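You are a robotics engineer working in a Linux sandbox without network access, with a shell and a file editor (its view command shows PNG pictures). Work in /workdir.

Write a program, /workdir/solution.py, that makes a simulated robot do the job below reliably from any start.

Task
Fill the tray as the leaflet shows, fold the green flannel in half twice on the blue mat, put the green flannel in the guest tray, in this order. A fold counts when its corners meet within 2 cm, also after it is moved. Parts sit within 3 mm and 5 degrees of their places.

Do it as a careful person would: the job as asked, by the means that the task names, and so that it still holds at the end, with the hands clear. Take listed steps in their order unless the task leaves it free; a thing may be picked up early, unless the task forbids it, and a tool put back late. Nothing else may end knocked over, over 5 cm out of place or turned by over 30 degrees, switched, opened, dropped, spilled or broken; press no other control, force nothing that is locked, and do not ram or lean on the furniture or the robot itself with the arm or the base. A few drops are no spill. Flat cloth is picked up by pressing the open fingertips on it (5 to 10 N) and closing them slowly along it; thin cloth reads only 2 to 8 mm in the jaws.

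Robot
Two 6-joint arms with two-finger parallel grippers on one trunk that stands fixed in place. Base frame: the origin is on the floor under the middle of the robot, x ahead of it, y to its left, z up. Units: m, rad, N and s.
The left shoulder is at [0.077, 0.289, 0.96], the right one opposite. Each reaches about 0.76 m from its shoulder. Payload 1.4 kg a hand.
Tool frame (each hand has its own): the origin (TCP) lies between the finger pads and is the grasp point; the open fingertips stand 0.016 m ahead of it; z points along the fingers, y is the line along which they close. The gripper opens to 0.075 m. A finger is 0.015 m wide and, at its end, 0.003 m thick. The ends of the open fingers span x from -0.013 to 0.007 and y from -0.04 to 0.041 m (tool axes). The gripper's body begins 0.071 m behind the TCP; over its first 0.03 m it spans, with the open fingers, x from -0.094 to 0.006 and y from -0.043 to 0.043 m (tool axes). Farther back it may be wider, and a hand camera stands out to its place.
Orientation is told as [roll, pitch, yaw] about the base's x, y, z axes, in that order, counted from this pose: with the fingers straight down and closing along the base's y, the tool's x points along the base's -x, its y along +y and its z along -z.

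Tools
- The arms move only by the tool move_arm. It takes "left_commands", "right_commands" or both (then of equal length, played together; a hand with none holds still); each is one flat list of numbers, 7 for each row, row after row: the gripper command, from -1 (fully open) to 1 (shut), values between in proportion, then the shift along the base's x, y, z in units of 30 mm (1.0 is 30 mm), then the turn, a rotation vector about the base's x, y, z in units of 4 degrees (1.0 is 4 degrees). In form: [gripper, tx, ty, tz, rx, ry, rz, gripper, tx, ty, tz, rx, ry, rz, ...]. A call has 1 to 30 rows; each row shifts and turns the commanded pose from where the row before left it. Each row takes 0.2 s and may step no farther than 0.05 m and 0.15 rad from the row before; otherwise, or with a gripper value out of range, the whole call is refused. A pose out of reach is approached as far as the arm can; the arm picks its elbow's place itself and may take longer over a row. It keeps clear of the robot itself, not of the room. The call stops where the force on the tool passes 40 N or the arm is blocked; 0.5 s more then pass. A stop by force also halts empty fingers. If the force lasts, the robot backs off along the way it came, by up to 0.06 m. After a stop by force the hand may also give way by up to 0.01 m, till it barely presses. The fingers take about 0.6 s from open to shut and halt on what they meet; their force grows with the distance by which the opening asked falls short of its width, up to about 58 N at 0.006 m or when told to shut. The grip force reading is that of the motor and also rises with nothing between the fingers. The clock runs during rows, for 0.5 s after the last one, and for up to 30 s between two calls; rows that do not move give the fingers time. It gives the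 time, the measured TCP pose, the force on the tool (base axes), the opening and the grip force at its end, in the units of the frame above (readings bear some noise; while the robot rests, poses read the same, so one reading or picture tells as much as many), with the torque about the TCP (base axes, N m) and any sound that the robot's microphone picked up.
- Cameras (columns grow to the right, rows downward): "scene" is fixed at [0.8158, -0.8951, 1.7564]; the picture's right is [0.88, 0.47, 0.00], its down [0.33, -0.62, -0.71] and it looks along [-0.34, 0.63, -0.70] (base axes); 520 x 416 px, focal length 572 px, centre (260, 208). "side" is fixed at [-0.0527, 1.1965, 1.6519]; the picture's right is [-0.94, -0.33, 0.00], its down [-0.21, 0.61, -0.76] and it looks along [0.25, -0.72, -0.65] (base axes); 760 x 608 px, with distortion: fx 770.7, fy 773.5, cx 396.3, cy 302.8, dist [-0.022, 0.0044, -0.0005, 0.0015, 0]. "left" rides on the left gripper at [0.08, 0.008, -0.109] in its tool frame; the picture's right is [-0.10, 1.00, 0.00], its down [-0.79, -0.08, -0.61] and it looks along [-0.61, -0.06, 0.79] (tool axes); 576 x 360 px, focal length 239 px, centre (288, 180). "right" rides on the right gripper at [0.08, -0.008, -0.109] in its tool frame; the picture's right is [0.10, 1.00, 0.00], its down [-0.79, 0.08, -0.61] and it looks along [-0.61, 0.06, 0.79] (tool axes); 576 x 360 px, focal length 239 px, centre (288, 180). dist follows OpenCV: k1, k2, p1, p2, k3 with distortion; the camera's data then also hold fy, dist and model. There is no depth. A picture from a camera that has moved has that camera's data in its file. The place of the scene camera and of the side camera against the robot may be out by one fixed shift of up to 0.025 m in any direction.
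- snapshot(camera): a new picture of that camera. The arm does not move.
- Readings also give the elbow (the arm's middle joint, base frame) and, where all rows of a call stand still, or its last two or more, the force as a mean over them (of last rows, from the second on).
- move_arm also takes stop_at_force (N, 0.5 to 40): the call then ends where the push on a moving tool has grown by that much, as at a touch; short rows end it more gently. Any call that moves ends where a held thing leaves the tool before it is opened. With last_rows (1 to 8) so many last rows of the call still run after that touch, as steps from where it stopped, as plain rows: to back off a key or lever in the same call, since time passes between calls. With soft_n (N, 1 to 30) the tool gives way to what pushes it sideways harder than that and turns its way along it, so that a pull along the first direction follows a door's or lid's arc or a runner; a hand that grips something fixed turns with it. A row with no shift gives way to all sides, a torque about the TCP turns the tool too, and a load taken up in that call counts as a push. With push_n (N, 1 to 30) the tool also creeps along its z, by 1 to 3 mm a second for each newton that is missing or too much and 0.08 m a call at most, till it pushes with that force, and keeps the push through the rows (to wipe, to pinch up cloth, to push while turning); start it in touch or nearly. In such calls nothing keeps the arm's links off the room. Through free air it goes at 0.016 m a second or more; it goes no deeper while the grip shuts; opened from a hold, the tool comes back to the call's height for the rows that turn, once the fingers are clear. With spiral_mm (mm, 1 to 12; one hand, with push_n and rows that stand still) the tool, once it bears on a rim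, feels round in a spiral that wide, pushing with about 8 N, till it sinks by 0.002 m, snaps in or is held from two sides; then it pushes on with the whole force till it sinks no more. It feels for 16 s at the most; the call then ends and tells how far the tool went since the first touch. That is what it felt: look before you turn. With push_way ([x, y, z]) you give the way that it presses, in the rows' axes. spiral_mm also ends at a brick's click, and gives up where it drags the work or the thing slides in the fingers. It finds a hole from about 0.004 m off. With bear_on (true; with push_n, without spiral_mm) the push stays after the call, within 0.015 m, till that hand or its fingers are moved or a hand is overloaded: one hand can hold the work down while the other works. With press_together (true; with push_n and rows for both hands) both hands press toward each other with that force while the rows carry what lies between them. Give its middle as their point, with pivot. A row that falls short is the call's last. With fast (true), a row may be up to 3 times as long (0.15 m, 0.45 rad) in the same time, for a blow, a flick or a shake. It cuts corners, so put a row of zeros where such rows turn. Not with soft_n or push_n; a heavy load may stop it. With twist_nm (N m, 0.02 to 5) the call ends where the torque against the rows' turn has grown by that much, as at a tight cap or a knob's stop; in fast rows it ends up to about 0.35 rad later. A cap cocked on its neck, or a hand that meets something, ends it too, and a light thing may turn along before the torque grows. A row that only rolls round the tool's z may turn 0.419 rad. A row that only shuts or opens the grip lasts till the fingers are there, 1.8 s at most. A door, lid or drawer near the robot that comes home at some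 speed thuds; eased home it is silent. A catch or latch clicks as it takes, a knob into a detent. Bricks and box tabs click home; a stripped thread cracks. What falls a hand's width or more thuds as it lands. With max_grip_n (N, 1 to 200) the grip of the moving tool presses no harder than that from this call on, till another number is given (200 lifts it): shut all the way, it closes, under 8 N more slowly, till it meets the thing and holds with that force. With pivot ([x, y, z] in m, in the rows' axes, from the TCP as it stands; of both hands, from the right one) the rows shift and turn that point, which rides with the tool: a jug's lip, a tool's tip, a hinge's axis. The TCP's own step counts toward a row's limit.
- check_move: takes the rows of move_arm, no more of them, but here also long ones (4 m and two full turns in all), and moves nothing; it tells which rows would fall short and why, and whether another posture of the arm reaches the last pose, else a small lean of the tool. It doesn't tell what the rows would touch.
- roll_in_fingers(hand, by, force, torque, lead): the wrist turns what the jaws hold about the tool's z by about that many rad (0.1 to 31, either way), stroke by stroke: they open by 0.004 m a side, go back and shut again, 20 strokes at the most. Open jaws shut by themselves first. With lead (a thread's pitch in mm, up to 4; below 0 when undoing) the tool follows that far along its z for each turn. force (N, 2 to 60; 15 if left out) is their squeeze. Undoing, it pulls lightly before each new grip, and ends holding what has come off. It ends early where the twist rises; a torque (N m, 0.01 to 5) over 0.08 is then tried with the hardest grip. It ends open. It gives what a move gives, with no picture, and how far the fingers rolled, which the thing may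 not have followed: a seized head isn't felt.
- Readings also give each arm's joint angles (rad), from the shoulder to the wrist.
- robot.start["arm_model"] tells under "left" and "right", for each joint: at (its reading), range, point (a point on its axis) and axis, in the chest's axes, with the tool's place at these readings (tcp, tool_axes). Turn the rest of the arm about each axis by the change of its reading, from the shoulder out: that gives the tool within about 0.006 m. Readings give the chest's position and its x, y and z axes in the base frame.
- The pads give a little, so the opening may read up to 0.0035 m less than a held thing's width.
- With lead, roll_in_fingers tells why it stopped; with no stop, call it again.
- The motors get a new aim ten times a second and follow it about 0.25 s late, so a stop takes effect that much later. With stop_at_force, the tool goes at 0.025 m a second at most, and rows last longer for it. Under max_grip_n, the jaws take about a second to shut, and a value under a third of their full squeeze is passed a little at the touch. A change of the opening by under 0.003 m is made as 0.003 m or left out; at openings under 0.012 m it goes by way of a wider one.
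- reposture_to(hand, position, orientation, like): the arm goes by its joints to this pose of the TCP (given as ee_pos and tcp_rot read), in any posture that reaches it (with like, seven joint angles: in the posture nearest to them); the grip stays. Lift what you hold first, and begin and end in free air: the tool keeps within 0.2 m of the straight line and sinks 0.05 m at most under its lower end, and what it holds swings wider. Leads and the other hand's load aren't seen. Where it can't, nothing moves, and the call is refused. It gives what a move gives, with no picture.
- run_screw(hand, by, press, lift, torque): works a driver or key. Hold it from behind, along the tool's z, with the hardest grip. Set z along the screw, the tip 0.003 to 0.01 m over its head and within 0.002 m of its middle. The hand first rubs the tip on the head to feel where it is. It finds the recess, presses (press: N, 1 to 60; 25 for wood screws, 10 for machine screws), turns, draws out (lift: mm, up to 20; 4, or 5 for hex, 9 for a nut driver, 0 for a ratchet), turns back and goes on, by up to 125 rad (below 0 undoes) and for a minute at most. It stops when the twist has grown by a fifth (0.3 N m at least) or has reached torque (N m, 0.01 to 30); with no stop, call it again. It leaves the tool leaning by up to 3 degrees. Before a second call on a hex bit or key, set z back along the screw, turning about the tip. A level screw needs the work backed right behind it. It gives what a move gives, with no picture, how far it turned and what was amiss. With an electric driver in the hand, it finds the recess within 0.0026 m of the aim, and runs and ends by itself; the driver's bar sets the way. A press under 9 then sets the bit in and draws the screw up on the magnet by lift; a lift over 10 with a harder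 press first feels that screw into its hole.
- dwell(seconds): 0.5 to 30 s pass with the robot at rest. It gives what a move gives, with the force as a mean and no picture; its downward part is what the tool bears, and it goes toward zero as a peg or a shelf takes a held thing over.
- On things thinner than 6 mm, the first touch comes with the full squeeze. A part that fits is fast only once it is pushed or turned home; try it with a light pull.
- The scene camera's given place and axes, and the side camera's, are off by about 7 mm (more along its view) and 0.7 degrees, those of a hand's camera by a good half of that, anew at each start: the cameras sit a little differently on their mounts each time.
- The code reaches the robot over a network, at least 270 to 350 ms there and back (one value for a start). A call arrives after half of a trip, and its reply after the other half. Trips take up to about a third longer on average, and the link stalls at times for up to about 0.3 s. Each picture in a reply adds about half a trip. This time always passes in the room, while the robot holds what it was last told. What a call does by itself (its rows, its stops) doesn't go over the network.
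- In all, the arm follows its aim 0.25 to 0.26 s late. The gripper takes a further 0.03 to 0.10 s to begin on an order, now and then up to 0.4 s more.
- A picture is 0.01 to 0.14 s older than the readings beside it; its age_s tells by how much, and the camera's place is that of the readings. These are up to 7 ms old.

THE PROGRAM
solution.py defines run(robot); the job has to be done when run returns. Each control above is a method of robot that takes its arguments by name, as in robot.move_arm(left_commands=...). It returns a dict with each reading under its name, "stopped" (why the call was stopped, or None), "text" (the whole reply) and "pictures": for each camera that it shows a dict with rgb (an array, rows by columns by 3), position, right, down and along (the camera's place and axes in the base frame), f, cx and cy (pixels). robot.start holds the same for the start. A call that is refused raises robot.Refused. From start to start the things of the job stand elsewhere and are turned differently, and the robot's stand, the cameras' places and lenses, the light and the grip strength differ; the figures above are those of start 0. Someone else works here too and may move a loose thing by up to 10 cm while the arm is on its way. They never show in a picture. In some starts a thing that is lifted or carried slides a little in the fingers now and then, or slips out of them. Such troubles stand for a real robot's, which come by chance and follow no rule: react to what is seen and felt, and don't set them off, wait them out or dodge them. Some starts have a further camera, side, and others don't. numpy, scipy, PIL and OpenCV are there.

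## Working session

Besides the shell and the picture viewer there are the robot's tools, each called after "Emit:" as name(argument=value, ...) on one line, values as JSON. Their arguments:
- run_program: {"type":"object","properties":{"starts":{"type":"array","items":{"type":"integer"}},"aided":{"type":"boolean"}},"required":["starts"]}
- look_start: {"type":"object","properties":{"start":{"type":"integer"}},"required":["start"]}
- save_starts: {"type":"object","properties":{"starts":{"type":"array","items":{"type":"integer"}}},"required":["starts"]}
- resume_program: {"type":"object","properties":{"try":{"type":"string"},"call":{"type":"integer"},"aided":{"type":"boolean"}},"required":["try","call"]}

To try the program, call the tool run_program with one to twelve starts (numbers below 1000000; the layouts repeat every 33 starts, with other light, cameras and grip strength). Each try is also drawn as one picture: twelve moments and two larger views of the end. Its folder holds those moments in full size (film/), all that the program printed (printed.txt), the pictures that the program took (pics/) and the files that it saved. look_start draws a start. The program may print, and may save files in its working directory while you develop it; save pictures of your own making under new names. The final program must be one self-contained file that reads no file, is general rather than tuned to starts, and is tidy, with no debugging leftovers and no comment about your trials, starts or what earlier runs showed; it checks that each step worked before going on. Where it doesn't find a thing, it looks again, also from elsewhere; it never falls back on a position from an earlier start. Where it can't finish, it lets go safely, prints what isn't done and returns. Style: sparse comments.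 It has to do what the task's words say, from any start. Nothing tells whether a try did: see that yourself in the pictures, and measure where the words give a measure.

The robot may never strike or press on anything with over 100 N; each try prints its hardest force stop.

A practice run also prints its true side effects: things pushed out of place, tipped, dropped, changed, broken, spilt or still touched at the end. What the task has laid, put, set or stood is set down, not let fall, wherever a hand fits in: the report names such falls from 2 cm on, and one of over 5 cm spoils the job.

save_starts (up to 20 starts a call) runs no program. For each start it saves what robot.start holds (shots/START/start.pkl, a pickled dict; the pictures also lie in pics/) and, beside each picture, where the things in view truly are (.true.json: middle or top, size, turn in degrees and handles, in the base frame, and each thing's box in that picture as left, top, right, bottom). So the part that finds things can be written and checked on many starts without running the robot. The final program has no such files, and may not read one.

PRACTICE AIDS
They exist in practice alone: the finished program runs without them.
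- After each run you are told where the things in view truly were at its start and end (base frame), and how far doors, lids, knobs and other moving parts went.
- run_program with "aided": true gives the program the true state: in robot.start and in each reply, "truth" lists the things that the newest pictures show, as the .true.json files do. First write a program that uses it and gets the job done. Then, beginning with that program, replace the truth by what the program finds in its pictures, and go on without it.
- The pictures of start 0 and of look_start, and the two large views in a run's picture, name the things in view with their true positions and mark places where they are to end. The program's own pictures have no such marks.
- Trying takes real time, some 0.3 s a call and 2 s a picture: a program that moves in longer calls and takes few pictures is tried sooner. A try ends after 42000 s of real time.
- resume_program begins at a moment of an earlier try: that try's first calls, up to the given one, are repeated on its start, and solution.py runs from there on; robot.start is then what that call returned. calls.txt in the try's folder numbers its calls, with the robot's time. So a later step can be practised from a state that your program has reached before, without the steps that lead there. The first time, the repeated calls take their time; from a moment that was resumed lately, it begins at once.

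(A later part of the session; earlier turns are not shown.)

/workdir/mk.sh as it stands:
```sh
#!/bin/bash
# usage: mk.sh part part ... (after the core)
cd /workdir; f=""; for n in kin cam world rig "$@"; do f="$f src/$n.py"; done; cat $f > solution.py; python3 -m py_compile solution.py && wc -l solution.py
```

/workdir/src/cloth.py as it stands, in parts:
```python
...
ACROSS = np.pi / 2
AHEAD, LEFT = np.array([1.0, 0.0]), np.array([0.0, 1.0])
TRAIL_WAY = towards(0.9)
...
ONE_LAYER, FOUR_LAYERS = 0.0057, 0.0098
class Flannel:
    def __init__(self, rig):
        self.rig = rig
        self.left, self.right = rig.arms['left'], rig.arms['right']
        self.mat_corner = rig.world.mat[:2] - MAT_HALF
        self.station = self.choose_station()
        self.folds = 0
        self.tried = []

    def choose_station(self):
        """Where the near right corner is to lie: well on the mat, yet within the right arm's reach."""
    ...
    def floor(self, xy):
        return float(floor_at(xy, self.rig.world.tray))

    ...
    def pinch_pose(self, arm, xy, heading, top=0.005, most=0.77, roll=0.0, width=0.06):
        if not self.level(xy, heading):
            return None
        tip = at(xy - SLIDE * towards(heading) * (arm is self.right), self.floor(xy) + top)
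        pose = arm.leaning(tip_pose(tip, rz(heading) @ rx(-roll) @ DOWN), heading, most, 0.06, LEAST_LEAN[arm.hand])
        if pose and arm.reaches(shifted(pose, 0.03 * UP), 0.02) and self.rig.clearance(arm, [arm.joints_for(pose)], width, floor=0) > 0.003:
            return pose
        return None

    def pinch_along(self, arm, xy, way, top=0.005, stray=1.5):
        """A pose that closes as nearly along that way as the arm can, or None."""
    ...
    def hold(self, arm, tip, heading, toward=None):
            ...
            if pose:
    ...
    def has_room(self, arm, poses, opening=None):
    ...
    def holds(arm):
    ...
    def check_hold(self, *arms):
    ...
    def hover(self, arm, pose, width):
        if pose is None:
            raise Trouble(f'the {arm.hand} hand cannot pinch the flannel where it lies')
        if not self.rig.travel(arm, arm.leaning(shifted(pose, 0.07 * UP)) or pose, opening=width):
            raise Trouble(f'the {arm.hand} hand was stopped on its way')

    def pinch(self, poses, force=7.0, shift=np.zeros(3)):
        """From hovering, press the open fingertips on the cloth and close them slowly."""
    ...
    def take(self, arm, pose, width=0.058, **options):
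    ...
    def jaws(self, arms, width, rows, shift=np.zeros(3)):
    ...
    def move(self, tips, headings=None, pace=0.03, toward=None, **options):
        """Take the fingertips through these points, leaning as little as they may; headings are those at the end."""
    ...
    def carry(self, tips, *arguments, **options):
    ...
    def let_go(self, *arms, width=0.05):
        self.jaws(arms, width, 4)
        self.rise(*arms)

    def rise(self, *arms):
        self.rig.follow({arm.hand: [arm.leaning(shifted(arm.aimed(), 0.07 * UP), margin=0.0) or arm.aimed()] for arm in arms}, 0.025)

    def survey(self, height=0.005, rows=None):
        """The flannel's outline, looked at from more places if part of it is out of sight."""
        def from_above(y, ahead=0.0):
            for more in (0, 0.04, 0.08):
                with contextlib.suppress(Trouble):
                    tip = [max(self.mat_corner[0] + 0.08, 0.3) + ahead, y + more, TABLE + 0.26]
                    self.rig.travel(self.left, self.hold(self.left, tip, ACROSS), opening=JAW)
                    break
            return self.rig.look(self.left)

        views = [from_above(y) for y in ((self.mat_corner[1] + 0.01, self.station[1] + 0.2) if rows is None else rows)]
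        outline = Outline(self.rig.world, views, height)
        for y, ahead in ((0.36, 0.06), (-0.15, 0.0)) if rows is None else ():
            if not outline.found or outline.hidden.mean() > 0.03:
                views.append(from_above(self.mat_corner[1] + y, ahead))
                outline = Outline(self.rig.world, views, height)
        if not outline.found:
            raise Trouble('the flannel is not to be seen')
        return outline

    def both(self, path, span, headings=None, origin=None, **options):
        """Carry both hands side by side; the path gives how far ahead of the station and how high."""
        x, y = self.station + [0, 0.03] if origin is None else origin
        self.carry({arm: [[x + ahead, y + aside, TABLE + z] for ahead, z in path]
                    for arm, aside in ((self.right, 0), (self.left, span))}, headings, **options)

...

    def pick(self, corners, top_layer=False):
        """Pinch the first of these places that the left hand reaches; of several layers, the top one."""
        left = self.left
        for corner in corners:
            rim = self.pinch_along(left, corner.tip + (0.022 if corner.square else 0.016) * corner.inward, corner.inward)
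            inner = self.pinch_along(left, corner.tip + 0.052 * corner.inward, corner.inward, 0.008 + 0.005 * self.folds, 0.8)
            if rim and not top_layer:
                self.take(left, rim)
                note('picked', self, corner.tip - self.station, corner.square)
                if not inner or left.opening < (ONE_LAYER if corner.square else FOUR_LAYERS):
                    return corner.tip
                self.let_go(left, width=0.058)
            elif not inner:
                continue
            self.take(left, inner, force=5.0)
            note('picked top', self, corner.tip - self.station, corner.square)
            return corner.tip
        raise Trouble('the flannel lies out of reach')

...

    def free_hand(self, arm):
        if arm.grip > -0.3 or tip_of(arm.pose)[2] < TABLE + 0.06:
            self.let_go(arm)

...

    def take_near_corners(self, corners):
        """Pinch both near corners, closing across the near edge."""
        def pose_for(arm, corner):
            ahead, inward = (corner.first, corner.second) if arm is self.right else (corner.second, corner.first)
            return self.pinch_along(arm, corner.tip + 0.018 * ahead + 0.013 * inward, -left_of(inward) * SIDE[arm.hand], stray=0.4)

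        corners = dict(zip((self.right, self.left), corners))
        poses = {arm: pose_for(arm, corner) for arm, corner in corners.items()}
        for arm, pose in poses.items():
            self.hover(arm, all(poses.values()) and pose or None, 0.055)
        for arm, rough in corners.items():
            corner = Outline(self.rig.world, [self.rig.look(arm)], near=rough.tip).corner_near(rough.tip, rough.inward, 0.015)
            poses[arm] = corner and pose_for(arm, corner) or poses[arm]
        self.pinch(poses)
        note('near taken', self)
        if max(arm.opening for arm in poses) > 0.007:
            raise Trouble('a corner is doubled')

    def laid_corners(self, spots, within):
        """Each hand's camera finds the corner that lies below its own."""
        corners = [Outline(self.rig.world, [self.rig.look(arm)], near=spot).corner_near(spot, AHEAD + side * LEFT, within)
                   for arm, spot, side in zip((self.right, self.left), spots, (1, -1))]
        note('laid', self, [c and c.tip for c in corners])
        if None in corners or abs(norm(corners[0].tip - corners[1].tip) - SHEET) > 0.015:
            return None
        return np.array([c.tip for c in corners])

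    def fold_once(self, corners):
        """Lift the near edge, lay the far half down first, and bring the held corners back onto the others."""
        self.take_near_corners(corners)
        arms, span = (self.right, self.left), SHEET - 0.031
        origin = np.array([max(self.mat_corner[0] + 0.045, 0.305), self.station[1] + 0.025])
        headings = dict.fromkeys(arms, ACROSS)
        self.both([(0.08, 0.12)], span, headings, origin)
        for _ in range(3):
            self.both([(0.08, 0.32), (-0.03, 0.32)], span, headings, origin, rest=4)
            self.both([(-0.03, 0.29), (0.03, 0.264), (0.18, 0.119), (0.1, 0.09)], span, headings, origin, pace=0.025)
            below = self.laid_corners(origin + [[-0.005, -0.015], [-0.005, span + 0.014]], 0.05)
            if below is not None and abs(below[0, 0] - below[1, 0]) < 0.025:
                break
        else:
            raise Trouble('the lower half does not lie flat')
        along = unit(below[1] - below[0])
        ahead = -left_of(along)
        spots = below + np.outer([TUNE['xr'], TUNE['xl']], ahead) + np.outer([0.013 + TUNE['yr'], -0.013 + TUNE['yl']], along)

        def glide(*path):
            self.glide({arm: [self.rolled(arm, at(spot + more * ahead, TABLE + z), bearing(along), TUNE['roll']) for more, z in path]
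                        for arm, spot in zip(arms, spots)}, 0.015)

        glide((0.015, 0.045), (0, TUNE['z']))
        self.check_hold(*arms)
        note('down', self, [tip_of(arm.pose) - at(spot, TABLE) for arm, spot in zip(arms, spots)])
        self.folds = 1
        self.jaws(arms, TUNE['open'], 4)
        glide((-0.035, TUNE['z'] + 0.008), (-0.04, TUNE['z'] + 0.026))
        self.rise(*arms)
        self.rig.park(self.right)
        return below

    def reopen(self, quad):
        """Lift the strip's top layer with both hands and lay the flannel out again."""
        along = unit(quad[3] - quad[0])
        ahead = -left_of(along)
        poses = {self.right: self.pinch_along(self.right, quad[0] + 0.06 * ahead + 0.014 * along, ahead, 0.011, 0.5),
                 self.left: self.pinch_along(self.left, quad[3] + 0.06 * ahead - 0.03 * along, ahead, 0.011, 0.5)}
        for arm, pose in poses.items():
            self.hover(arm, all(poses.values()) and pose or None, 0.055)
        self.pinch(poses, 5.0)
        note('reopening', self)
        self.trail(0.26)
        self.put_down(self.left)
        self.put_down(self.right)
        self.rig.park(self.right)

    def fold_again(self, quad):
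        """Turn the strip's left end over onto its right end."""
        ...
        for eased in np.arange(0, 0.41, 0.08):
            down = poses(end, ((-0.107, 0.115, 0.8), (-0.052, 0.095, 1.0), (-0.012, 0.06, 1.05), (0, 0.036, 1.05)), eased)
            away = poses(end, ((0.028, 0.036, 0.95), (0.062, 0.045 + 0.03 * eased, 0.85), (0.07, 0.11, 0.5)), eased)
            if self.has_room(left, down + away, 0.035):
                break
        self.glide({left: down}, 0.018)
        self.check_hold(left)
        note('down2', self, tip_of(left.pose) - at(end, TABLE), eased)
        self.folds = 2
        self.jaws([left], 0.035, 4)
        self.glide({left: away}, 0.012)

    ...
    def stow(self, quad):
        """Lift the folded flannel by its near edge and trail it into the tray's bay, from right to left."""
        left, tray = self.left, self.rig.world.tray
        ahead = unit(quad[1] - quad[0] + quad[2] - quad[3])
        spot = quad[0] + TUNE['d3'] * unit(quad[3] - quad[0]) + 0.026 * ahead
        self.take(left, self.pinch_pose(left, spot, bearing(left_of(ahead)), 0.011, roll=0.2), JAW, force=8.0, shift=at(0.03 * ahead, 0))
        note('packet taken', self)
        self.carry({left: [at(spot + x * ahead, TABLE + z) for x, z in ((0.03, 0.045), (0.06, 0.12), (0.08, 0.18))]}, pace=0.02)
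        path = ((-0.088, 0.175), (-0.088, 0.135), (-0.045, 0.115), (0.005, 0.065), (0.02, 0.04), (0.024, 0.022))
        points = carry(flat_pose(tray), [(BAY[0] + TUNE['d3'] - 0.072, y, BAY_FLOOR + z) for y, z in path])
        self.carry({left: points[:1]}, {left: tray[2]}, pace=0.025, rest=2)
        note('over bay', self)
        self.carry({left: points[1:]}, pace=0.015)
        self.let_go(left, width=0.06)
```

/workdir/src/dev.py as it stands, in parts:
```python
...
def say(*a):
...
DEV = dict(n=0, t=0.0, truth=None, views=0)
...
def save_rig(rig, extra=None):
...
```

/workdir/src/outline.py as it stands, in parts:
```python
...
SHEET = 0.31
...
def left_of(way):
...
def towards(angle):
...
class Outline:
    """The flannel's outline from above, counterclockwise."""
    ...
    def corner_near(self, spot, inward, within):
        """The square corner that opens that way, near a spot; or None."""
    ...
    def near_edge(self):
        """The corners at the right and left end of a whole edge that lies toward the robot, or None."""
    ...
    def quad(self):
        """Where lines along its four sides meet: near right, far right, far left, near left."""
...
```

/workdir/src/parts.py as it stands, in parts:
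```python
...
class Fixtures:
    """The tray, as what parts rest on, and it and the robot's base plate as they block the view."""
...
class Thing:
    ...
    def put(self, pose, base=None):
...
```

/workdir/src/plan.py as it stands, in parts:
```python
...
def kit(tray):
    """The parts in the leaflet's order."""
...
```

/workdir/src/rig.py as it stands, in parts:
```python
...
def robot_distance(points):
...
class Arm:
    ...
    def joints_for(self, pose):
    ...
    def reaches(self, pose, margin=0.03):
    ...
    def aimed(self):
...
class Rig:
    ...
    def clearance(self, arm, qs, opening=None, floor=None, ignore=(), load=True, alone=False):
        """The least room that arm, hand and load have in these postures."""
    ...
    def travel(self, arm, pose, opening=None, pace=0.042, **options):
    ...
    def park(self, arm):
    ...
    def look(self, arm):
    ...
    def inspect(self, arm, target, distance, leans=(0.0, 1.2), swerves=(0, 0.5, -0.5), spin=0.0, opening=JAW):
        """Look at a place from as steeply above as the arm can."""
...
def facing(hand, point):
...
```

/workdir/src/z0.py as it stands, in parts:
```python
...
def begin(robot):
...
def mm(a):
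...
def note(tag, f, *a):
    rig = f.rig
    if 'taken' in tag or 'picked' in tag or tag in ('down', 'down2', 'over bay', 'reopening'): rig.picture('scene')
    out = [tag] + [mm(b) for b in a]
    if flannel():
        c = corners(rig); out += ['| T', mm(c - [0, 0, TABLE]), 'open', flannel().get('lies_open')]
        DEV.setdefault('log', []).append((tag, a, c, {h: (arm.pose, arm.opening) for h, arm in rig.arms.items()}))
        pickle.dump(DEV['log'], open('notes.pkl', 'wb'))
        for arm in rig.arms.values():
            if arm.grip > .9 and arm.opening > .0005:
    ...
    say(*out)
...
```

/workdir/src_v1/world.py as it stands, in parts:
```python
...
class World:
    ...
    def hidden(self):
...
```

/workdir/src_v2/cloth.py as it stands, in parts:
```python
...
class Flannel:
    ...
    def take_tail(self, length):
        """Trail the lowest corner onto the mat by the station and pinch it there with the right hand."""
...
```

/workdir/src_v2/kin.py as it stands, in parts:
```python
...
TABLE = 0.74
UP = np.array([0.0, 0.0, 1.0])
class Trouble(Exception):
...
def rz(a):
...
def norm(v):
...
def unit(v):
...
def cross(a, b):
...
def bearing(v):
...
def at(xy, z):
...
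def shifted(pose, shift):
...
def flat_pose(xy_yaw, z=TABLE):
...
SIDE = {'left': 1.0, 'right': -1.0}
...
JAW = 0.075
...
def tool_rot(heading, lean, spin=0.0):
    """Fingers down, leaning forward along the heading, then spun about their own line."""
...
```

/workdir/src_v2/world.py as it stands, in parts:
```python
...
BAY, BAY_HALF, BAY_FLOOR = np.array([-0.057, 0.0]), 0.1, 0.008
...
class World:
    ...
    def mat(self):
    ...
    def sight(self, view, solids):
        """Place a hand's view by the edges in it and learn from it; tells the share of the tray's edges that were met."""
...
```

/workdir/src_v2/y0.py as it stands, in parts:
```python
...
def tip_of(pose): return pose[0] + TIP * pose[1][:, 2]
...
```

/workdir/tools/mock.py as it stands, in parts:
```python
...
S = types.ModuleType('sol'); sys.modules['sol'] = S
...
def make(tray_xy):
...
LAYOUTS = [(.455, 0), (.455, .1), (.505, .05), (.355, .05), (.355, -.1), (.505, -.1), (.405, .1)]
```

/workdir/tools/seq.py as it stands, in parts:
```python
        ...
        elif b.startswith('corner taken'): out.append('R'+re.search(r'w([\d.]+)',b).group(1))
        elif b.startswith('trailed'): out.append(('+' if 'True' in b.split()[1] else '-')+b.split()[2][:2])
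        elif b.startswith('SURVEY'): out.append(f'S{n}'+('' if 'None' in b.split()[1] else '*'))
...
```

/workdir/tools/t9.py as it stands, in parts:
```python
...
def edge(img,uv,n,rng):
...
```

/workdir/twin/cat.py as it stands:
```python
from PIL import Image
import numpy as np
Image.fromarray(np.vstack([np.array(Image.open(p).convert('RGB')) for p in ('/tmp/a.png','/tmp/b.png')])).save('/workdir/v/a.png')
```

```bash
cd /workdir && mkdir -p src_v3 && cp src/cloth.py src/outline.py src/z8.py src_v3/ && python3 - <<'E'
s = open('src/cloth.py').read()
def rep(a, b):
    global s
    assert s.count(a) == 1, (s.count(a), a)
    s = s.replace(a, b)
def between(a, b, new):
    global s
    i, j = s.index(a), s.index(b)
    s = s[:i] + new + s[j:]
rep("""        self.folds = 0
        self.tried = []
""", """        self.folds = 0
        self.loose = None
        self.tried = []
""")
rep("""        if pose and arm.reaches(shifted(pose, 0.03 * UP), 0.02) and self.rig.clearance(arm, [arm.joints_for(pose)], width, floor=0) > 0.003:
            return pose
        return None
""", """        if not pose or not arm.reaches(shifted(pose, 0.03 * UP), 0.02) or robot_distance(carry(pose, [0.085, 0, -0.117])) < 0.045:
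            return None
        return pose if self.rig.clearance(arm, [arm.joints_for(pose)], width, floor=0) > 0.003 else None
""")
rep("""            raise Trouble(f'the {arm.hand} hand cannot pinch the flannel where it lies')
""", """            raise Trouble(f'the {arm.hand} hand cannot pinch the flannel where it lies')
        if arm is self.right:
            self.make_way()
""")
between("    def survey(", "    def both(", '''    def overlook(self, y, ahead=0.0):
        for more in np.arange(0, 0.2, 0.04):
            with contextlib.suppress(Trouble):
                pose = self.hold(self.left, [max(self.mat_corner[0] + 0.08, 0.3) + ahead, y + more, TABLE + 0.26], ACROSS)
                if self.rig.clearance(self.left, [self.left.joints_for(pose)], JAW) > 0.015:
                    return self.rig.travel(self.left, pose, opening=JAW)
        return False

    def make_way(self):
        """Take the empty left hand out of the right one's part of the mat."""
        if not self.holds(self.left) and tip_of(self.left.aimed())[1] < self.station[1] + 0.24:
            self.overlook(self.station[1] + 0.3)

    def survey(self, height=0.005, rows=None):
        """The flannel's outline, looked at from more places if part of it is out of sight."""
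        def from_above(y, ahead=0.0):
            self.overlook(y, ahead)
            return self.rig.look(self.left)

        views = [from_above(y) for y in ((self.mat_corner[1] + 0.01, self.station[1] + 0.25) if rows is None else rows)]
        outline = Outline(self.rig.world, views, height)
        for y, ahead in ((0.36, 0.06), (-0.15, 0.0)) if rows is None else ():
            if not outline.found or outline.hidden.mean() > 0.03:
                views.append(from_above(self.mat_corner[1] + y, ahead))
                outline = Outline(self.rig.world, views, height)
        if not outline.found:
            raise Trouble('the flannel is not to be seen')
        return outline

''')
between("    def pick(", "    def free_hand(", '''    def pick(self, corners, top_layer=False, most=ONE_LAYER):
        """Pinch the first of these places that the left hand reaches; of several layers, the top one."""
        left = self.left
        for corner in corners:
            rim = self.pinch_along(left, corner.tip + (0.022 if corner.square else 0.016) * corner.inward, corner.inward)
            inner = self.pinch_along(left, corner.tip + 0.052 * corner.inward, corner.inward, 0.008 + 0.005 * self.folds, 0.8)
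            if rim and not top_layer:
                self.take(left, rim)
                note('picked', self, corner.tip - self.station, corner.square)
                if not inner or left.opening < most:
                    return
                self.let_go(left, width=0.058)
            elif not inner:
                continue
            self.take(left, inner, force=5.0)
            note('picked top', self, corner.tip - self.station, corner.square)
            return
        raise Trouble('the flannel lies out of reach')

    def lay_tail(self, start):
        """Let the flannel hang from the left hand, set its lowest part down there and draw it out."""
        left = self.left
        tip = tip_of(left.aimed())
        path = [at(start + along * TRAIL_WAY, TABLE + z) for along, z in ((0.0, 0.43), (0.01, 0.385), (0.36, 0.06), (0.39, 0.025))]
        self.carry({left: [tip + 0.08 * UP, at((tip + path[0]) / 2, TABLE + 0.38), path[0]]}, {left: bearing(TRAIL_WAY) - ACROSS}, pace=0.04, rest=2)
        self.folds, self.loose = 0, None
        self.carry({left: path[1:]})

    def see_tail(self):
        """The places to pinch at the end of what the left hand has drawn out, the outermost first."""
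        view = self.rig.inspect(self.right, at(self.station + 0.02 * TRAIL_WAY, TABLE), 0.27)
        outline = Outline(self.rig.world, [view], near=self.station)
        if not outline.found:
            raise Trouble('the flannel is not to be seen')
        end = (outline.points @ TRAIL_WAY).min()
        grips = [c for c in outline.grips(lambda spot: -spot @ TRAIL_WAY) if c.tip @ TRAIL_WAY < end + 0.025]
        if not grips:
            raise Trouble('the end of the flannel is hidden')
        return grips

    def take_diagonal(self, outline):
        """Trail the flannel by one end after another till it shows its diagonal; take that in both hands and tell its length."""
        left, right = self.left, self.right

        def merit(spot):
            if self.loose is not None:
                return -2 * norm(spot - self.loose)
            return norm(spot - outline.centre) - 0.1 * sum(norm(spot - other) < 0.05 for other in self.tried[-3:])

        grips = outline.grips(merit)
        self.tried += [c.tip for c in grips[:1]]
        for _ in range(5):
            self.pick(grips, self.folds > 0, FOUR_LAYERS)
            start = self.station
            for _ in range(3):
                self.lay_tail(start)
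                grips = self.see_tail()
                tail = grips[0]
                length = norm(tip_of(left.pose)[:2] - tail.tip)
                pose = self.pinch_along(right, tail.tip + 0.022 * tail.inward, tail.inward)
                note('kite', self, length, tail.tip - self.station, tail.square, bool(pose))
                if pose and length > TUNE['kite']:
                    self.carry({left: [tip_of(left.aimed()) - at(0.04 * TRAIL_WAY, 0)]})
                    self.take(right, pose)
                    return length
                self.rig.park(right)
                if length <= TUNE['kite']:
                    break
                start = np.maximum(start + np.clip(self.station - tail.tip, -0.08, 0.08), self.station - 0.05)
            self.let_go(left)
        raise Trouble('no corner of the flannel came free')

    def lay_triangle(self, span):
        """Hang the flannel by its diagonal, so that both other corners fall, and lay it down with these away from the robot."""
        self.both([(0.12, 0.22), (0.21, 0.28)], span, {self.left: 0.0, self.right: ACROSS}, rest=3)
        note('diagonal', self, span)
        self.both([(0.205, 0.225), (0.14, 0.16), (0.0, 0.03)], span, pace=0.025)
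        self.let_go(self.left)

    def trail(self, span):
        """Let the cloth hang from both hands, then draw it onto the mat so that its lowest part stays behind."""
        self.both([(0.08, 0.35), (-0.02, 0.33)], span, {self.left: ACROSS, self.right: ACROSS}, rest=2)
        self.folds, self.loose = 0, None
        self.both([(-0.015, 0.3), (0.045, 0.263), (0.19, 0.115)], span, pace=0.025)
        self.put_down(self.left)

    def put_down(self, arm):
        if arm is self.right:
            self.make_way()
        x, y, _ = tip_of(arm.aimed())
        for ahead in np.arange(0.04, -0.12, -0.02):
            with contextlib.suppress(Trouble):
                if self.has_room(arm, [self.hold(arm, [x + ahead, y, TABLE + 0.016], ACROSS)]):
                    break
        self.carry({arm: [[x + ahead, y, TABLE + 0.022]]}, {arm: ACROSS})
        self.let_go(arm)

    def spread(self, outline):
        """Get two neighbouring corners into the hands and lay the flannel out by them."""
        left, right = self.left, self.right
        length = self.take_diagonal(outline)
        note('corner taken', self)
        self.lay_triangle(min(length - 0.05, 0.34))
        outline = self.survey(rows=self.station[1] + np.array([0.26, 0.1]))
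        note('triangle', self, outline.area / SHEET ** 2)
        for attempt in range(3):
            tip = tip_of(right.pose)
            grips = outline.grips(lambda spot: -spot[0] if attempt else spot[0])
            self.pick([c for c in grips if 0.15 < norm(at(c.tip, TABLE) - tip) < 0.335], not attempt and TUNE['apex'])
            self.trail(np.clip(norm(tip_of(left.pose) - tip) - 0.01, 0.21, 0.27))
            outline = self.survey(rows=self.station[1] + np.array([0.03, 0.25]))
            note('trailed', self, bool(outline.near_edge()), outline.area / SHEET ** 2)
            if outline.near_edge():
                break
        self.put_down(right)
        self.rig.park(right)
        return outline

    def recover(self):
        """Lay down whatever is held, on the mat, and clear the hands."""
        left, right = self.left, self.right
        with contextlib.suppress(Trouble):
            if self.holds(left) and self.holds(right):
                self.trail(np.clip(norm(tip_of(left.pose) - tip_of(right.pose)), 0.21, 0.28))
        with contextlib.suppress(Trouble):
            if self.holds(left) and not self.holds(right) and tip_of(left.pose)[2] > TABLE + 0.035:
                self.free_hand(right)
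                self.rig.park(right)
                self.lay_tail(self.station)
        for arm in (left, right):
            for spot in self.station + np.array([[0.12, 0.06], [0.05, 0.04], [0.0, 0.02]]) + 0.2 * LEFT * (arm is left):
                with contextlib.suppress(Trouble):
                    if self.holds(arm) and tip_of(arm.pose)[2] > TABLE + 0.035:
                        self.make_way()
                        self.carry({arm: [at(spot, TABLE + 0.025)]})
            self.free_hand(arm)
        self.rig.park(right)

''')
between("    def take_near_corners(", "    def laid_corners(", '''    def corner_pinch(self, arm, corner):
        """A pinch at a near corner that closes across the near edge."""
        ahead, inward = (corner.first, corner.second) if arm is self.right else (corner.second, corner.first)
        return self.pinch_along(arm, corner.tip + 0.018 * ahead + 0.013 * inward, -left_of(inward) * SIDE[arm.hand], stray=0.4)

    def hand_over(self, corner):
        """Pull a corner to where the right hand reaches it."""
        self.pick([corner], most=JAW)
        tip = tip_of(self.left.aimed())
        self.carry({self.left: [at(spot, TABLE + z) for spot, z in ((tip, 0.04), (self.station + 0.025, 0.04), (self.station + 0.03, 0.016))]})
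        self.let_go(self.left)

    def take_near_corners(self, corners):
        corners = {self.left: corners[1], self.right: corners[0]}
        poses = {arm: self.corner_pinch(arm, corner) for arm, corner in corners.items()}
        for arm, pose in poses.items():
            self.hover(arm, all(poses.values()) and pose or None, 0.055)
        for arm, rough in corners.items():
            corner = Outline(self.rig.world, [self.rig.look(arm)], near=rough.tip).corner_near(rough.tip, rough.inward, 0.02)
            poses[arm] = corner and self.corner_pinch(arm, corner) or poses[arm]
        self.pinch(poses)
        note('near taken', self)
        if max(arm.opening for arm in poses) > 0.007:
            raise Trouble('a corner is doubled')

''')
between("        arms, span = (self.right, self.left), SHEET - 0.031", "        along = unit(below[1] - below[0])", '''        arms, span = (self.right, self.left), SHEET - 0.028
        origin = np.array([max(self.mat_corner[0] + 0.045, 0.32), self.station[1] + 0.025])
        headings = dict.fromkeys(arms, ACROSS)
        self.both([(0.08, 0.12)], span, headings, origin)
        for _ in range(4):
            self.both([(0.08, 0.32), (-0.03, 0.32)], span, headings, origin, rest=4)
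            self.both([(-0.03, 0.29), (0.03, 0.264), (0.18, 0.119), (0.1, 0.09)], span, headings, origin, pace=0.025)
            below = self.laid_corners(origin + [[-0.005, -0.015], [-0.005, span + 0.014]], 0.06)
            if below is not None and abs(below[0, 0] - below[1, 0]) < 0.04:
                short = max(self.mat_corner[0] + 0.005, 0.302) - below[0, 0]
                if short < 0:
                    break
                origin = origin + (short + 0.012) * AHEAD
        else:
            raise Trouble('the lower half does not lie flat')
''')
rep("""        self.folds = 1
""", """        self.folds, self.loose = 1, below[1]
""")
rep("""        self.rise(*arms)
        self.rig.park(self.right)
        return below
""", """        self.rise(*arms)
        return below
""")
rep("""or arm.aimed()] for arm in arms}, 0.025)
""", """or arm.aimed()] for arm in arms}, 0.025)
""")
rep("""        poses = {self.right: self.pinch_along(self.right, quad[0] + 0.06 * ahead + 0.014 * along, ahead, 0.011, 0.5),
                 self.left: self.pinch_along(self.left, quad[3] + 0.06 * ahead - 0.03 * along, ahead, 0.011, 0.5)}
""", """        poses = {self.left: self.pinch_along(self.left, quad[3] + 0.06 * ahead - 0.02 * along, ahead, 0.011, 0.5),
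                 self.right: self.pinch_along(self.right, quad[0] + 0.06 * ahead + 0.014 * along, ahead, 0.011, 0.5)}
""")
rep("""        self.trail(0.26)
        self.put_down(self.left)
""", """        self.trail(0.27)
""")
rep("""        self.folds = 2
""", """        self.folds, self.loose = 2, corner
""")
rep("""        note('over bay', self)
""", """        note('over bay', self)
        self.loose = carry(flat_pose(tray), at(BAY + [-0.08, 0.08], 0))[:2]
""")
s += '''
    # ---- checking

    def peek(self, arms, target, heading, tilt):
        """A close look from that side, as slanting as the arms allow up to that tilt; None if they cannot."""
        for slant, distance in itertools.product(np.arange(tilt, max(tilt - 0.5, 0) - 0.01, -0.15), (0.17, 0.2, 0.24)):
            ray = at(np.sin(slant) * towards(heading), -np.cos(slant))
            for arm, lean, swerve in itertools.product(arms, np.arange(0, 1.1, 0.1), (0, 0.5, -0.5, 1.0, -1.0)):
                z = tool_rot(facing(arm.hand, target) + swerve, lean)[:, 2]
                if not 0.15 < np.arccos(z @ ray) < 0.9:
                    continue
                x = -unit(ray - (ray @ z) * z)
                R = np.column_stack([x, cross(z, x), z])
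                pose = target - distance * ray - R @ [0.08, 0.008 * SIDE[arm.hand], -0.109], R
                if arm.reaches(pose, 0.05) and tip_of(pose)[2] > TABLE + 0.065 and self.rig.clearance(arm, [arm.joints_for(pose)], JAW) > 0.022:
                    with contextlib.suppress(Trouble):
                        if self.rig.travel(arm, pose, JAW):
                            return self.rig.look(arm)
        return None
'''
open('src/cloth.py', 'w').write(s)
E
cat > src/z9.py <<'E'

TUNE = dict(xr=0.033, xl=0.035, yr=-0.006, yl=0.001, y2=0.033, d3=0.065, roll=0.55, z=0.02, open=0.022, kite=0.335, apex=True)
def rel(rig, ids):
    c = corners(rig)[ids]
    return mm(c[1:, :2] - c[0, :2]) + ' z' + mm(c[:, 2] - TABLE) + ' max ' + mm(norm(c[:, None, :2] - c[:, :2]).max())
def worst(rig):
    c = corners(rig)[:, :2]; return norm(c[:, None] - c).max()
def peeks(f, arm, spot, heading, tag, ids):
    target = at(spot, f.floor(spot + 0.02 * towards(heading)) + 0.012); ns = []
    for off, tilt in ((0, 0.15), (0.8, 0.9), (0, 1.0), (-0.8, 0.9)):
        v = f.peek([arm], target, heading + off, tilt); ns.append(v and v.n)
    say('peek', tag, *ns, 'ids', *ids)
def one_round(f, rng, ends):
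    rig = f.rig
    below = f.fold_once(ends)
    held = [a for a in DEV['log'] if a[0] == 'down'][-1]
    T, T2 = (norm(held[2] - tip_of(held[3][h][0])).argmin() for h in ('right', 'left'))
    ids = [(2 * T - T2) % 4, T, (2 * T2 - T) % 4, T2]
    f.jaws([f.left, f.right], JAW, 1)
    say('peek F1', rig.look(f.right).n, rig.look(f.left).n, 'ids', *ids)
    rig.park(f.right)
    q = f.survey(0.008, f.station[1] + np.array([0.0, 0.25])).quad()
    c = corners(rig)[ids]; say('F1 T-B', mm(c[1] - c[0]), "T'-B'", mm(c[3] - c[2]), 'B moved', mm(c[[0, 2], :2] - below), 'quad', mm(q - c[0, :2]))
    if max(norm((c[1] - c[0])[:2]), norm((c[3] - c[2])[:2])) > 0.022:
        return f.reopen(q)
    save_rig(rig, DEV['tray'])
    f.fold_again(q)
    q = f.survey(0.014, f.station[1] + np.array([-0.05, 0.09])).quad(); say("F2 T,B',T'", rel(rig, ids), 'quad', mm(q - corners(rig)[ids[0], :2]))
    f.make_way()
    peeks(f, f.right, q[0], np.pi / 4, 'F2', ids)
    rig.park(f.right)
    if worst(rig) > 0.045: return
    save_rig(rig, DEV['tray'])
    TUNE['d3'] = float(rng.choice([0.045, 0.065]))
    f.stow(q)
    centre = carry(flat_pose(rig.world.tray), at(BAY, 0))[:2]
    q = f.survey(0.022, centre[1] + np.array([-0.1, 0.02])).quad()
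    say("BAY T,B',T'", rel(rig, ids), 'quad', mm(q - centre), 'd3', mm(TUNE['d3']))
    peeks(f, f.left, q[3], -np.pi / 4, 'BAY', ids)
def cloth_lab(rig, until):
    f = Flannel(rig)
    rng = np.random.default_rng(int(rig.world.tray[0] * 1e6))
    say('station', f.station, f.mat_corner)
    tries, o = 0, None
    while DEV['t'] < until:
        try:
            if o is None or not o.near_edge(): o = f.survey(0.005 + 0.005 * f.folds)
            ends = o.near_edge(); note('SURVEY', f, ends and [c.tip - f.station for c in ends], o.area / SHEET ** 2)
            if ends is None or tries > 2 or f.folds:
                tries = 0; TUNE['apex'] = rng.random() < 0.5; o = f.spread(o); continue
            tries += 1; o = None
            if not f.corner_pinch(f.right, ends[0]):
                f.hand_over(ends[0]); note('handed over', f); continue
            one_round(f, rng, ends); tries = 0
        except Trouble as e:
            note('TROUBLE', f, str(e), [t.name for t in traceback.extract_tb(e.__traceback__)[1:5]]); o = None
            with contextlib.suppress(Trouble): f.recover()
def fake_fill(rig):
    tray = Fixtures(rig.world)
    for part in kit(tray):
        part.put(part.seat, tray); rig.things.append(part)
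    return rig
def run(robot):
    cloth_lab(fake_fill(begin(robot)), 750)
E
sed -i "s/tag in ('down', 'down2', 'over bay', 'reopening')/tag in ('down', 'down2', 'over bay', 'reopening', 'diagonal')/" src/z0.py
./mk.sh setup parts plan outline cloth z0 z9 dev
cat > tools/m1.py <<'E'
from mock import *
import traceback, cv2, time
POLY = [None]
def fake_map(views, points):
    o = points[0, 0, :2]; m = np.zeros(points.shape[:2], np.uint8)
    cv2.fillPoly(m, [np.round((np.array(POLY[0]) - o) / .002 * 16).astype(np.int32)[:, ::-1]], 1, shift=4)
    return m, np.zeros(m.shape, bool)
S.cloth_map = fake_map
def rect(c, w, h, yaw=0): return c + np.array([[0, 0], [w, 0], [w, h], [0, h]]) @ S.rz(yaw)[:2, :2].T
for L in [LAYOUTS[int(a)] for a in sys.argv[1:]] or LAYOUTS:
    robot, rig = make(L); S.fake_fill(rig); f = S.Flannel(rig); print(L, f.station.round(3), f.mat_corner.round(3))
    st = f.station
    def note(tag, *a):
        if tag == 'diagonal': POLY[0] = [st + [0, .02], st + [.21, .2], st + [0, .39]]
        if tag == 'triangle': POLY[0] = rect(st + [0.0, 0.01], .31, .31)
    S.note = note
    def t(name, fn):
        t0, c0 = robot.t, time.process_time()
        try: r = fn(); print('  ', name, 'ok %.0fs cpu %.1f' % (robot.t - t0, time.process_time() - c0)) if os.environ.get('V') else 0; return r
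        except S.Trouble as e:
            print('  ', name, 'TROUBLE', e, [(x.name, x.lineno) for x in traceback.extract_tb(e.__traceback__)[2:6]]); f.recover()
    def peeks(arm, spot, heading):
        out = []
        for off, tilt in ((0, 0.15), (0.8, 0.9), (0, 1.0), (-0.8, 0.9)):
            target = S.at(spot, .752)
            if f.peek([arm], target, heading + off, tilt):
                d = target - S.carry(arm.aimed(), [.08, 0, -.109]); out.append('%.2f/%.2f' % (np.arccos(-S.unit(d)[2]), S.norm(d)))
            else: out.append(None)
        print('   peeks', arm.hand, *out)
    w = S.TRAIL_WAY; n = S.left_of(w)
    POLY[0] = [st - .0 * w, st + .24 * w - .09 * n, st + .40 * w, st + .24 * w + .09 * n]
    o = t('survey', f.survey)
    t('spread', lambda: f.spread(o))
    POLY[0] = rect(st + [0.0, 0.01], .31, .31)
    o = t('survey', f.survey); ends = o.near_edge(); assert ends
    t('hand_over', lambda: f.hand_over(ends[0]))
    x = max(f.mat_corner[0] + 0.045, 0.32) - .005
    POLY[0] = rect(np.array([x, st[1] + .01]), .31, .31)
    t('fold_once', lambda: f.fold_once(ends)); rig.park(f.right)
    for dx, dy, yaw in ((0, 0, 0), (.03, .02, .08), (-.012, -.02, -.08)):
        q = rect(np.array([x + dx, st[1] + .01 + dy]), .158, .31, yaw); POLY[0] = q
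        f.survey(); t(f'reopen {dx}', lambda: f.reopen(q))
        t(f'fold_again {dx}', lambda: f.fold_again(q))
        q = rect(q[0], .158, .158, yaw); POLY[0] = q
        if not dx: f.make_way(); t('peeks', lambda: peeks(f.right, q[0], np.pi / 4)); rig.park(f.right)
        t(f'stow {dx}', lambda: f.stow(q))
    POLY[0] = rect(np.array(L) + S.BAY - .079, .158, .158)
    o = t('survey', lambda: f.survey(.022, L[1] + np.array([-.1, .02])))
    t('peeks', lambda: peeks(f.left, POLY[0][3], -np.pi / 4))
    t('take out', lambda: (f.pick(o.grips(lambda s: -2 * S.norm(s - f.loose)), True), print('   out', (S.tip_of(f.left.pose)[:2] - POLY[0][3]).round(3)), f.lay_tail(st)))
E
cd tools; (V=1 python3 m1.py 0 1 2 > /tmp/m_a.txt 2>&1 &) ; python3 m1.py 3 4 5 6 > /tmp/m_b.txt 2>&1; sleep 3; cat /tmp/m_a.txt | grep -v " ok " | cut -c1-220; grep " ok " /tmp/m_a.txt | head -18 | tr '\n' ';'; echo; cut -c1-220 /tmp/m_b.txt
```

```text
2383 solution.py
(0.455, 0) [0.33  0.197] [0.27  0.145]
   fold_once TROUBLE the left hand cannot pinch the flannel where it lies [('fold_once', 2104), ('take_near_corners', 2084), ('hover', 1829)]
   peeks right 0.11/0.20 0.90/0.17 0.69/0.20 0.59/0.24
   peeks left 0.16/0.20 0.57/0.17 1.01/0.17 0.88/0.17
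   out [ 0.04  -0.038]
(0.455, 0.1) [0.295 0.257] [0.27  0.245]
   fold_once TROUBLE the left hand cannot pinch the flannel where it lies [('fold_once', 2104), ('take_near_corners', 2084), ('hover', 1829)]
   peeks right 0.11/0.20 0.89/0.17 0.68/0.20 0.58/0.24
   reopen 0.03 TROUBLE the left hand cannot pinch the flannel where it lies [('reopen', 2144), ('hover', 1829)]
   peeks left 0.16/0.20 0.61/0.17 0.98/0.17 0.91/0.20
   out [ 0.04  -0.038]
(0.505, 0.05) [0.348 0.215] [0.32  0.195]
   fold_once TROUBLE the left hand cannot pinch the flannel where it lies [('fold_once', 2104), ('take_near_corners', 2084), ('hover', 1829)]
   peeks right 0.11/0.20 0.91/0.17 0.99/0.24 0.72/0.20
   reopen 0.03 TROUBLE the left hand cannot pinch the flannel where it lies [('reopen', 2144), ('hover', 1829)]
   peeks left 0.16/0.20 0.90/0.17 0.98/0.20 0.91/0.17
   out [ 0.04  -0.038]
   survey ok 6s cpu 0.2;   spread ok 105s cpu 2.0;   survey ok 6s cpu 0.2;   hand_over ok 19s cpu 0.2;   reopen 0 ok 44s cpu 0.8;   fold_again 0 ok 37s cpu 0.4;   peeks ok 16s cpu 0.8;   stow 0 ok 28s cpu 0.2;   reopen 0.03 ok 44s cpu 0.8;   fold_again 0.03 ok 37s cpu 0.4;   stow 0.03 ok 29s cpu 0.3;   reopen -0.012 ok 44s cpu 0.8;   fold_again -0.012 ok 36s cpu 0.4;   stow -0.012 ok 29s cpu 0.2;   survey ok 5s cpu 0.4;   peeks ok 16s cpu 0.9;   take out ok 23s cpu 0.3;   survey ok 6s cpu 0.2;
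(0.355, 0.05) [0.295 0.247] [0.17  0.195]
   fold_once TROUBLE the left hand cannot pinch the flannel where it lies [('fold_once', 2104), ('take_near_corners', 2084), ('hover', 1829)]
   peeks right 0.11/0.20 0.89/0.17 0.68/0.20 0.58/0.24
   reopen 0.03 TROUBLE the left hand cannot pinch the flannel where it lies [('reopen', 2144), ('hover', 1829)]
   peeks left 0.16/0.20 0.45/0.24 None 0.88/0.20
   out [ 0.04  -0.038]
(0.355, -0.1) [0.295 0.15 ] [0.17  0.045]
   fold_once TROUBLE the left hand cannot pinch the flannel where it lies [('fold_once', 2104), ('take_near_corners', 2084), ('hover', 1829)]
   peeks right 0.11/0.20 0.90/0.17 0.69/0.20 0.59/0.17
   peeks left 0.16/0.20 0.45/0.24 0.53/0.24 0.88/0.24
   out [ 0.04  -0.038]
(0.505, -0.1) [0.38 0.15] [0.32  0.045]
   fold_once TROUBLE the left hand cannot pinch the flannel where it lies [('fold_once', 2104), ('take_near_corners', 2084), ('hover', 1829)]
   peeks right 0.11/0.20 0.91/0.17 0.98/0.20 0.90/0.17
   peeks left 0.19/0.20 0.74/0.20 1.00/0.17 0.92/0.20
   out [ 0.039 -0.039]
(0.405, 0.1) [0.295 0.257] [0.22  0.245]
   fold_once TROUBLE the left hand cannot pinch the flannel where it lies [('fold_once', 2104), ('take_near_corners', 2084), ('hover', 1829)]
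   peeks right 0.11/0.20 0.89/0.17 0.68/0.20 0.58/0.24
   reopen 0.03 TROUBLE the left hand cannot pinch the flannel where it lies [('reopen', 2144), ('hover', 1829)]
   peeks left 0.16/0.20 0.60/0.24 0.55/0.24 0.91/0.20
   out [ 0.04  -0.038]
```

```bash
cd /workdir/twin; sleep 20; cut -c1-600 /tmp/t_a.txt; python3 cat.py && echo ok
```

```text
0 picked (31,32) True | kite 340 (50,25) True True | corner taken  | diagonal 290 | triangle 302 | picked top (154,117) True | trailed False 389 | picked (119,136) False | trailed False 508 | picked (99,151) False | trailed False 315 cpu 97
1 picked (31,32) True | kite 351 (97,-15) True True | corner taken  | diagonal 301 | triangle 497 | picked top (195,234) True | trailed False 547 | picked (-18,69) False | trailed False 387 | picked (87,171) True | trailed False 279 cpu 207
ok
```

View /workdir/v/a.png

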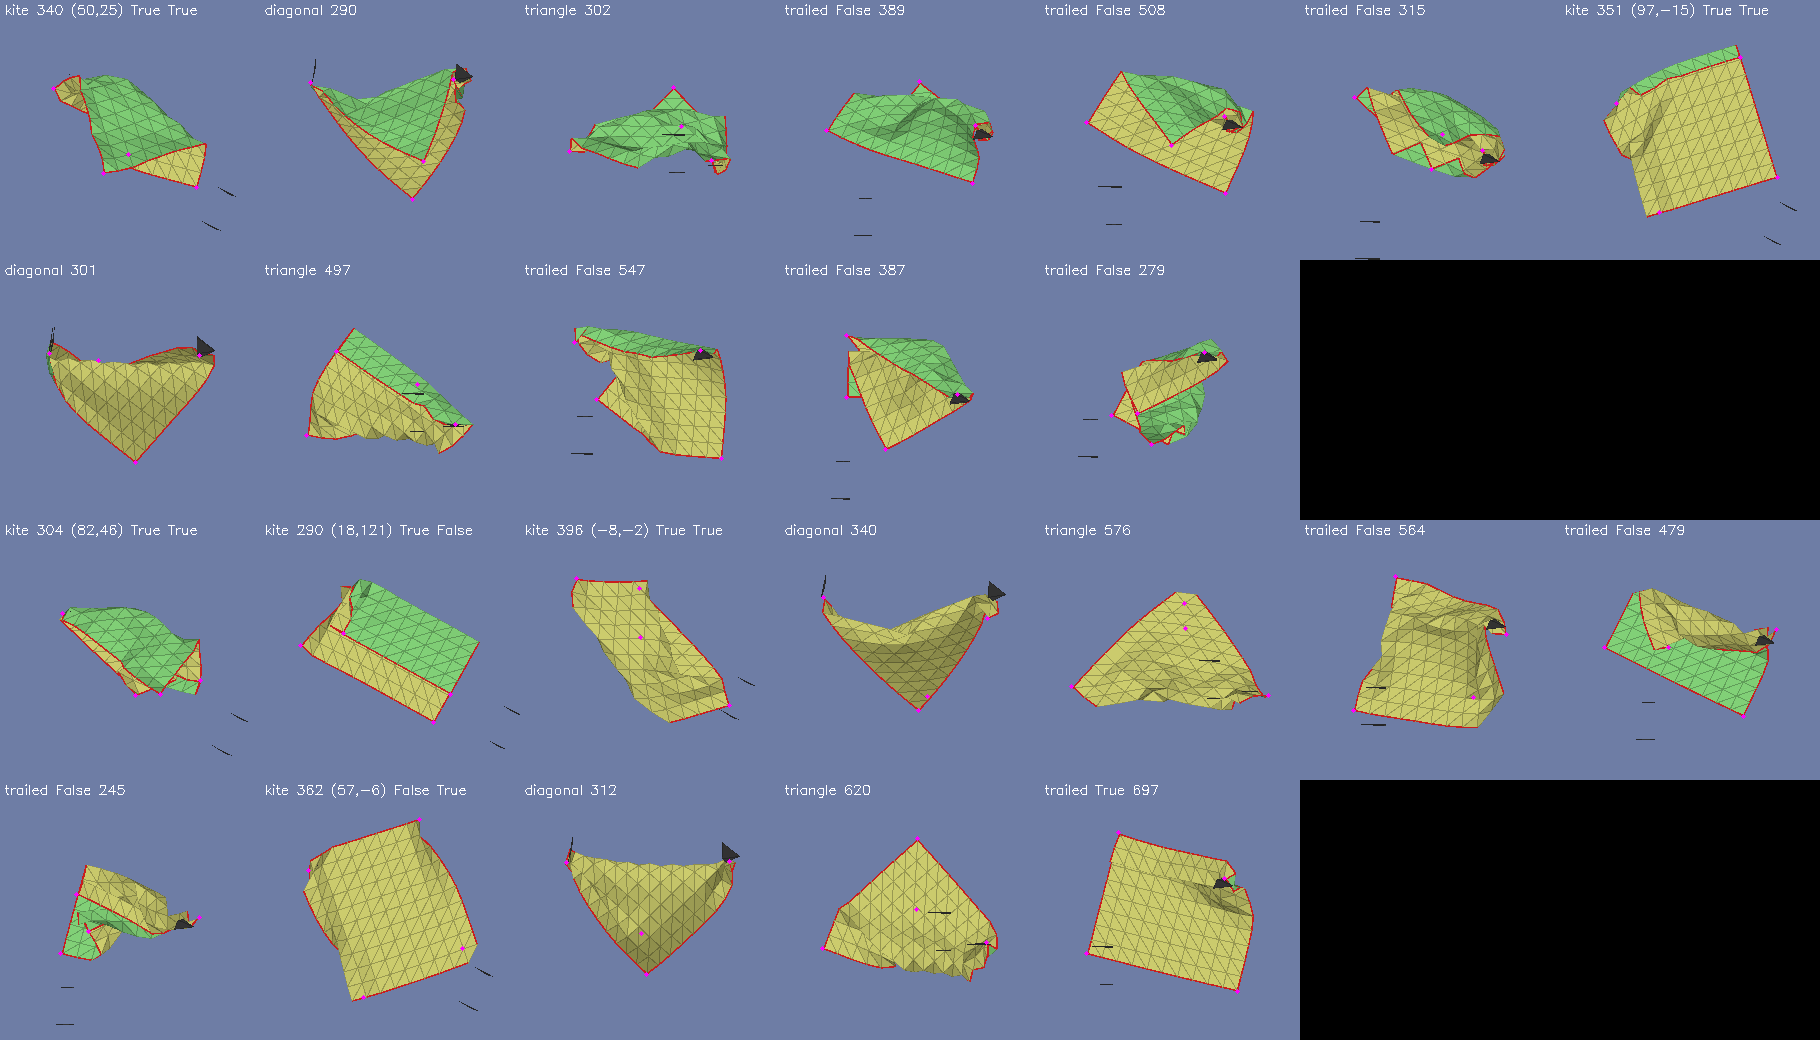

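```bash
cd /workdir && python3 - <<'E'
s = open('src/cloth.py').read()
def rep(a, b):
    global s
    assert s.count(a) == 1, (s.count(a), a)
    s = s.replace(a, b)
def between(a, b, new):
    global s
    i, j = s.index(a), s.index(b)
    s = s[:i] + new + s[j:]
between("    def take_diagonal(", "    def trail(", '''    def take_tail(self, outline):
        """Trail the flannel by one end after another, till the right hand can take a single corner at the other end."""
        left, right = self.left, self.right

        def merit(spot):
            if self.loose is not None:
                return -2 * norm(spot - self.loose)
            return norm(spot - outline.centre) - 0.1 * sum(norm(spot - other) < 0.05 for other in self.tried[-3:])

        grips = outline.grips(merit)
        self.tried += [c.tip for c in grips[:1]]
        for _ in range(5):
            self.pick(grips, self.folds > 0, FOUR_LAYERS)
            start = self.station
            for _ in range(3):
                self.lay_tail(start)
                grips = self.see_tail()
                tail = grips[0]
                long = norm(tip_of(left.pose)[:2] - tail.tip) > TUNE['kite']
                pose = self.pinch_along(right, tail.tip + 0.022 * tail.inward, tail.inward)
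                note('kite', self, norm(tip_of(left.pose)[:2] - tail.tip), tail.tip - self.station, tail.square, bool(pose))
                if pose or not long:
                    break
                self.rig.park(right)
                start = np.maximum(start + np.clip(self.station - tail.tip, -0.08, 0.08), self.station - 0.05)
            if pose and long:
                self.carry({left: [tip_of(left.aimed()) - at(0.04 * TRAIL_WAY, 0)]})
                self.take(right, pose)
                note('corner taken', self)
                if right.opening < 0.007:
                    return
                self.let_go(right)
            self.rig.park(right)
            self.let_go(left)
        raise Trouble('no corner of the flannel came free')

    def stretch(self, heading):
        """Lift the flannel with both hands and draw them apart till it is taut; tells their span."""
        left, right = self.left, self.right
        slack = np.clip(norm(tip_of(left.pose) - tip_of(right.pose)) - 0.035, 0.19, 0.28)
        self.both([(0.08, 0.2), (0.08, 0.34)], slack, {left: heading, right: ACROSS}, pace=0.035)
        DEV['before'] = [(a.pose[0], a.force) for a in (left, right)]
        self.move({left: [tip_of(left.aimed()) + at((0.37 - slack) * LEFT, 0)]}, pace=0.012, stop_at_force=7.0)
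        note('stretched', self, slack, tip_of(left.pose)[1] - tip_of(right.pose)[1], right.pose[0] - DEV['before'][1][0], [(a.force - b[1]) / 1000 for a, b in zip((left, right), DEV['before'])])
        self.check_hold(left, right)
        return tip_of(left.pose)[1] - tip_of(right.pose)[1] - 0.008

    def lay_triangle(self, span):
        """Lay down the flannel that hangs by its diagonal, with both other corners away from the robot."""
        self.both([(0.21, 0.28)], span, rest=2)
        self.both([(0.205, 0.225), (0.14, 0.16), (0.0, 0.03)], span, pace=0.025)
        self.let_go(self.left)

''')
between("    def spread(", "    def recover(", '''    def spread(self, outline):
        """Get two neighbouring corners into the hands and lay the flannel out by them."""
        right = self.right
        self.take_tail(outline)
        for attempt in range(5):
            span = self.stretch(ACROSS if attempt else 0.0)
            diagonal = span > 0.295
            if diagonal:
                self.lay_triangle(span)
            else:
                self.trail(span)
            outline = self.survey(rows=self.station[1] + np.array([0.1 if diagonal else 0.03, 0.25]))
            note('triangle' if diagonal else 'trailed', self, bool(outline.near_edge()), outline.area / SHEET ** 2)
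            grips = [c for c in outline.grips(lambda spot: spot[0] if diagonal else -spot[0])
                     if (c.square or diagonal) and norm(at(c.tip, TABLE) - tip_of(right.pose)) > 0.15]
            if outline.near_edge() or not grips or attempt == 4:
                break
            self.pick(grips, diagonal and TUNE['apex'])
        self.put_down(right)
        self.rig.park(right)
        return outline

''')
rep("""        self.both([(0.08, 0.35), (-0.02, 0.33)], span,""", """        self.both([(0.08, 0.34), (-0.02, 0.33)], span,""")
open('src/cloth.py', 'w').write(s)
E
sed -i "s/kite=0.335/kite=0.29/" src/z9.py; sed -i "s/'reopening', 'diagonal')/'reopening', 'stretched')/" src/z0.py
./mk.sh setup parts plan outline cloth z0 z9 dev
python3 - <<'E'
s=open('/workdir/tools/m1.py').read()
s=s.replace("if tag == 'diagonal'","if tag == 'stretched' and not SEEN").replace("if tag == 'triangle': POLY[0] = rect(st + [0.0, 0.01], .31, .31)","if tag == 'triangle': POLY[0] = rect(st + [0.0, 0.01], .31, .31); SEEN.append(1)").replace("    st = f.station\n","    st = f.station; SEEN = []\n")
open('/workdir/tools/m1.py','w').write(s)
s=open('/workdir/tools/seq.py').read()
s=s.replace("        elif b.startswith('trailed')","        elif b.startswith('stretched'): out.append('s'+b.split()[2])\n        elif b.startswith('triangle'): out.append('^'+b.split()[2][:2])\n        elif b.startswith('picked'): out.append(('t' if 'top' in b[:12] else 'p')+''.join(re.findall(r'\\| l \\d \\S+ w([\\d.]+)',b)))\n        elif b.startswith('handed'): out.append('hand')\n        elif b.startswith('trailed')").replace("re.search(r'w([\\d.]+)',b).group(1)","''.join(re.findall(r'\\| r \\d \\S+ w([\\d.]+)',b))")
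open('/workdir/tools/seq.py','w').write(s)
E
cd tools;  (python3 m1.py 1 2 > /tmp/m_a.txt 2>&1 &) ; python3 m1.py 3 4  > /tmp/m_b.txt 2>&1; sleep 3; grep -v -E "peeks|out" /tmp/m_a.txt /tmp/m_b.txt | cut -c1-220
```

```text
2399 solution.py
/tmp/m_a.txt:(0.455, 0.1) [0.295 0.257] [0.27  0.245]
/tmp/m_a.txt:   reopen 0.03 TROUBLE the left hand cannot pinch the flannel where it lies [('reopen', 2160), ('hover', 1830)]
/tmp/m_a.txt:(0.505, 0.05) [0.348 0.215] [0.32  0.195]
/tmp/m_a.txt:   reopen 0.03 TROUBLE the left hand cannot pinch the flannel where it lies [('reopen', 2160), ('hover', 1830)]
/tmp/m_b.txt:(0.355, 0.05) [0.295 0.247] [0.17  0.195]
/tmp/m_b.txt:   reopen 0.03 TROUBLE the left hand cannot pinch the flannel where it lies [('reopen', 2160), ('hover', 1830)]
/tmp/m_b.txt:(0.355, -0.1) [0.295 0.15 ] [0.17  0.045]
```

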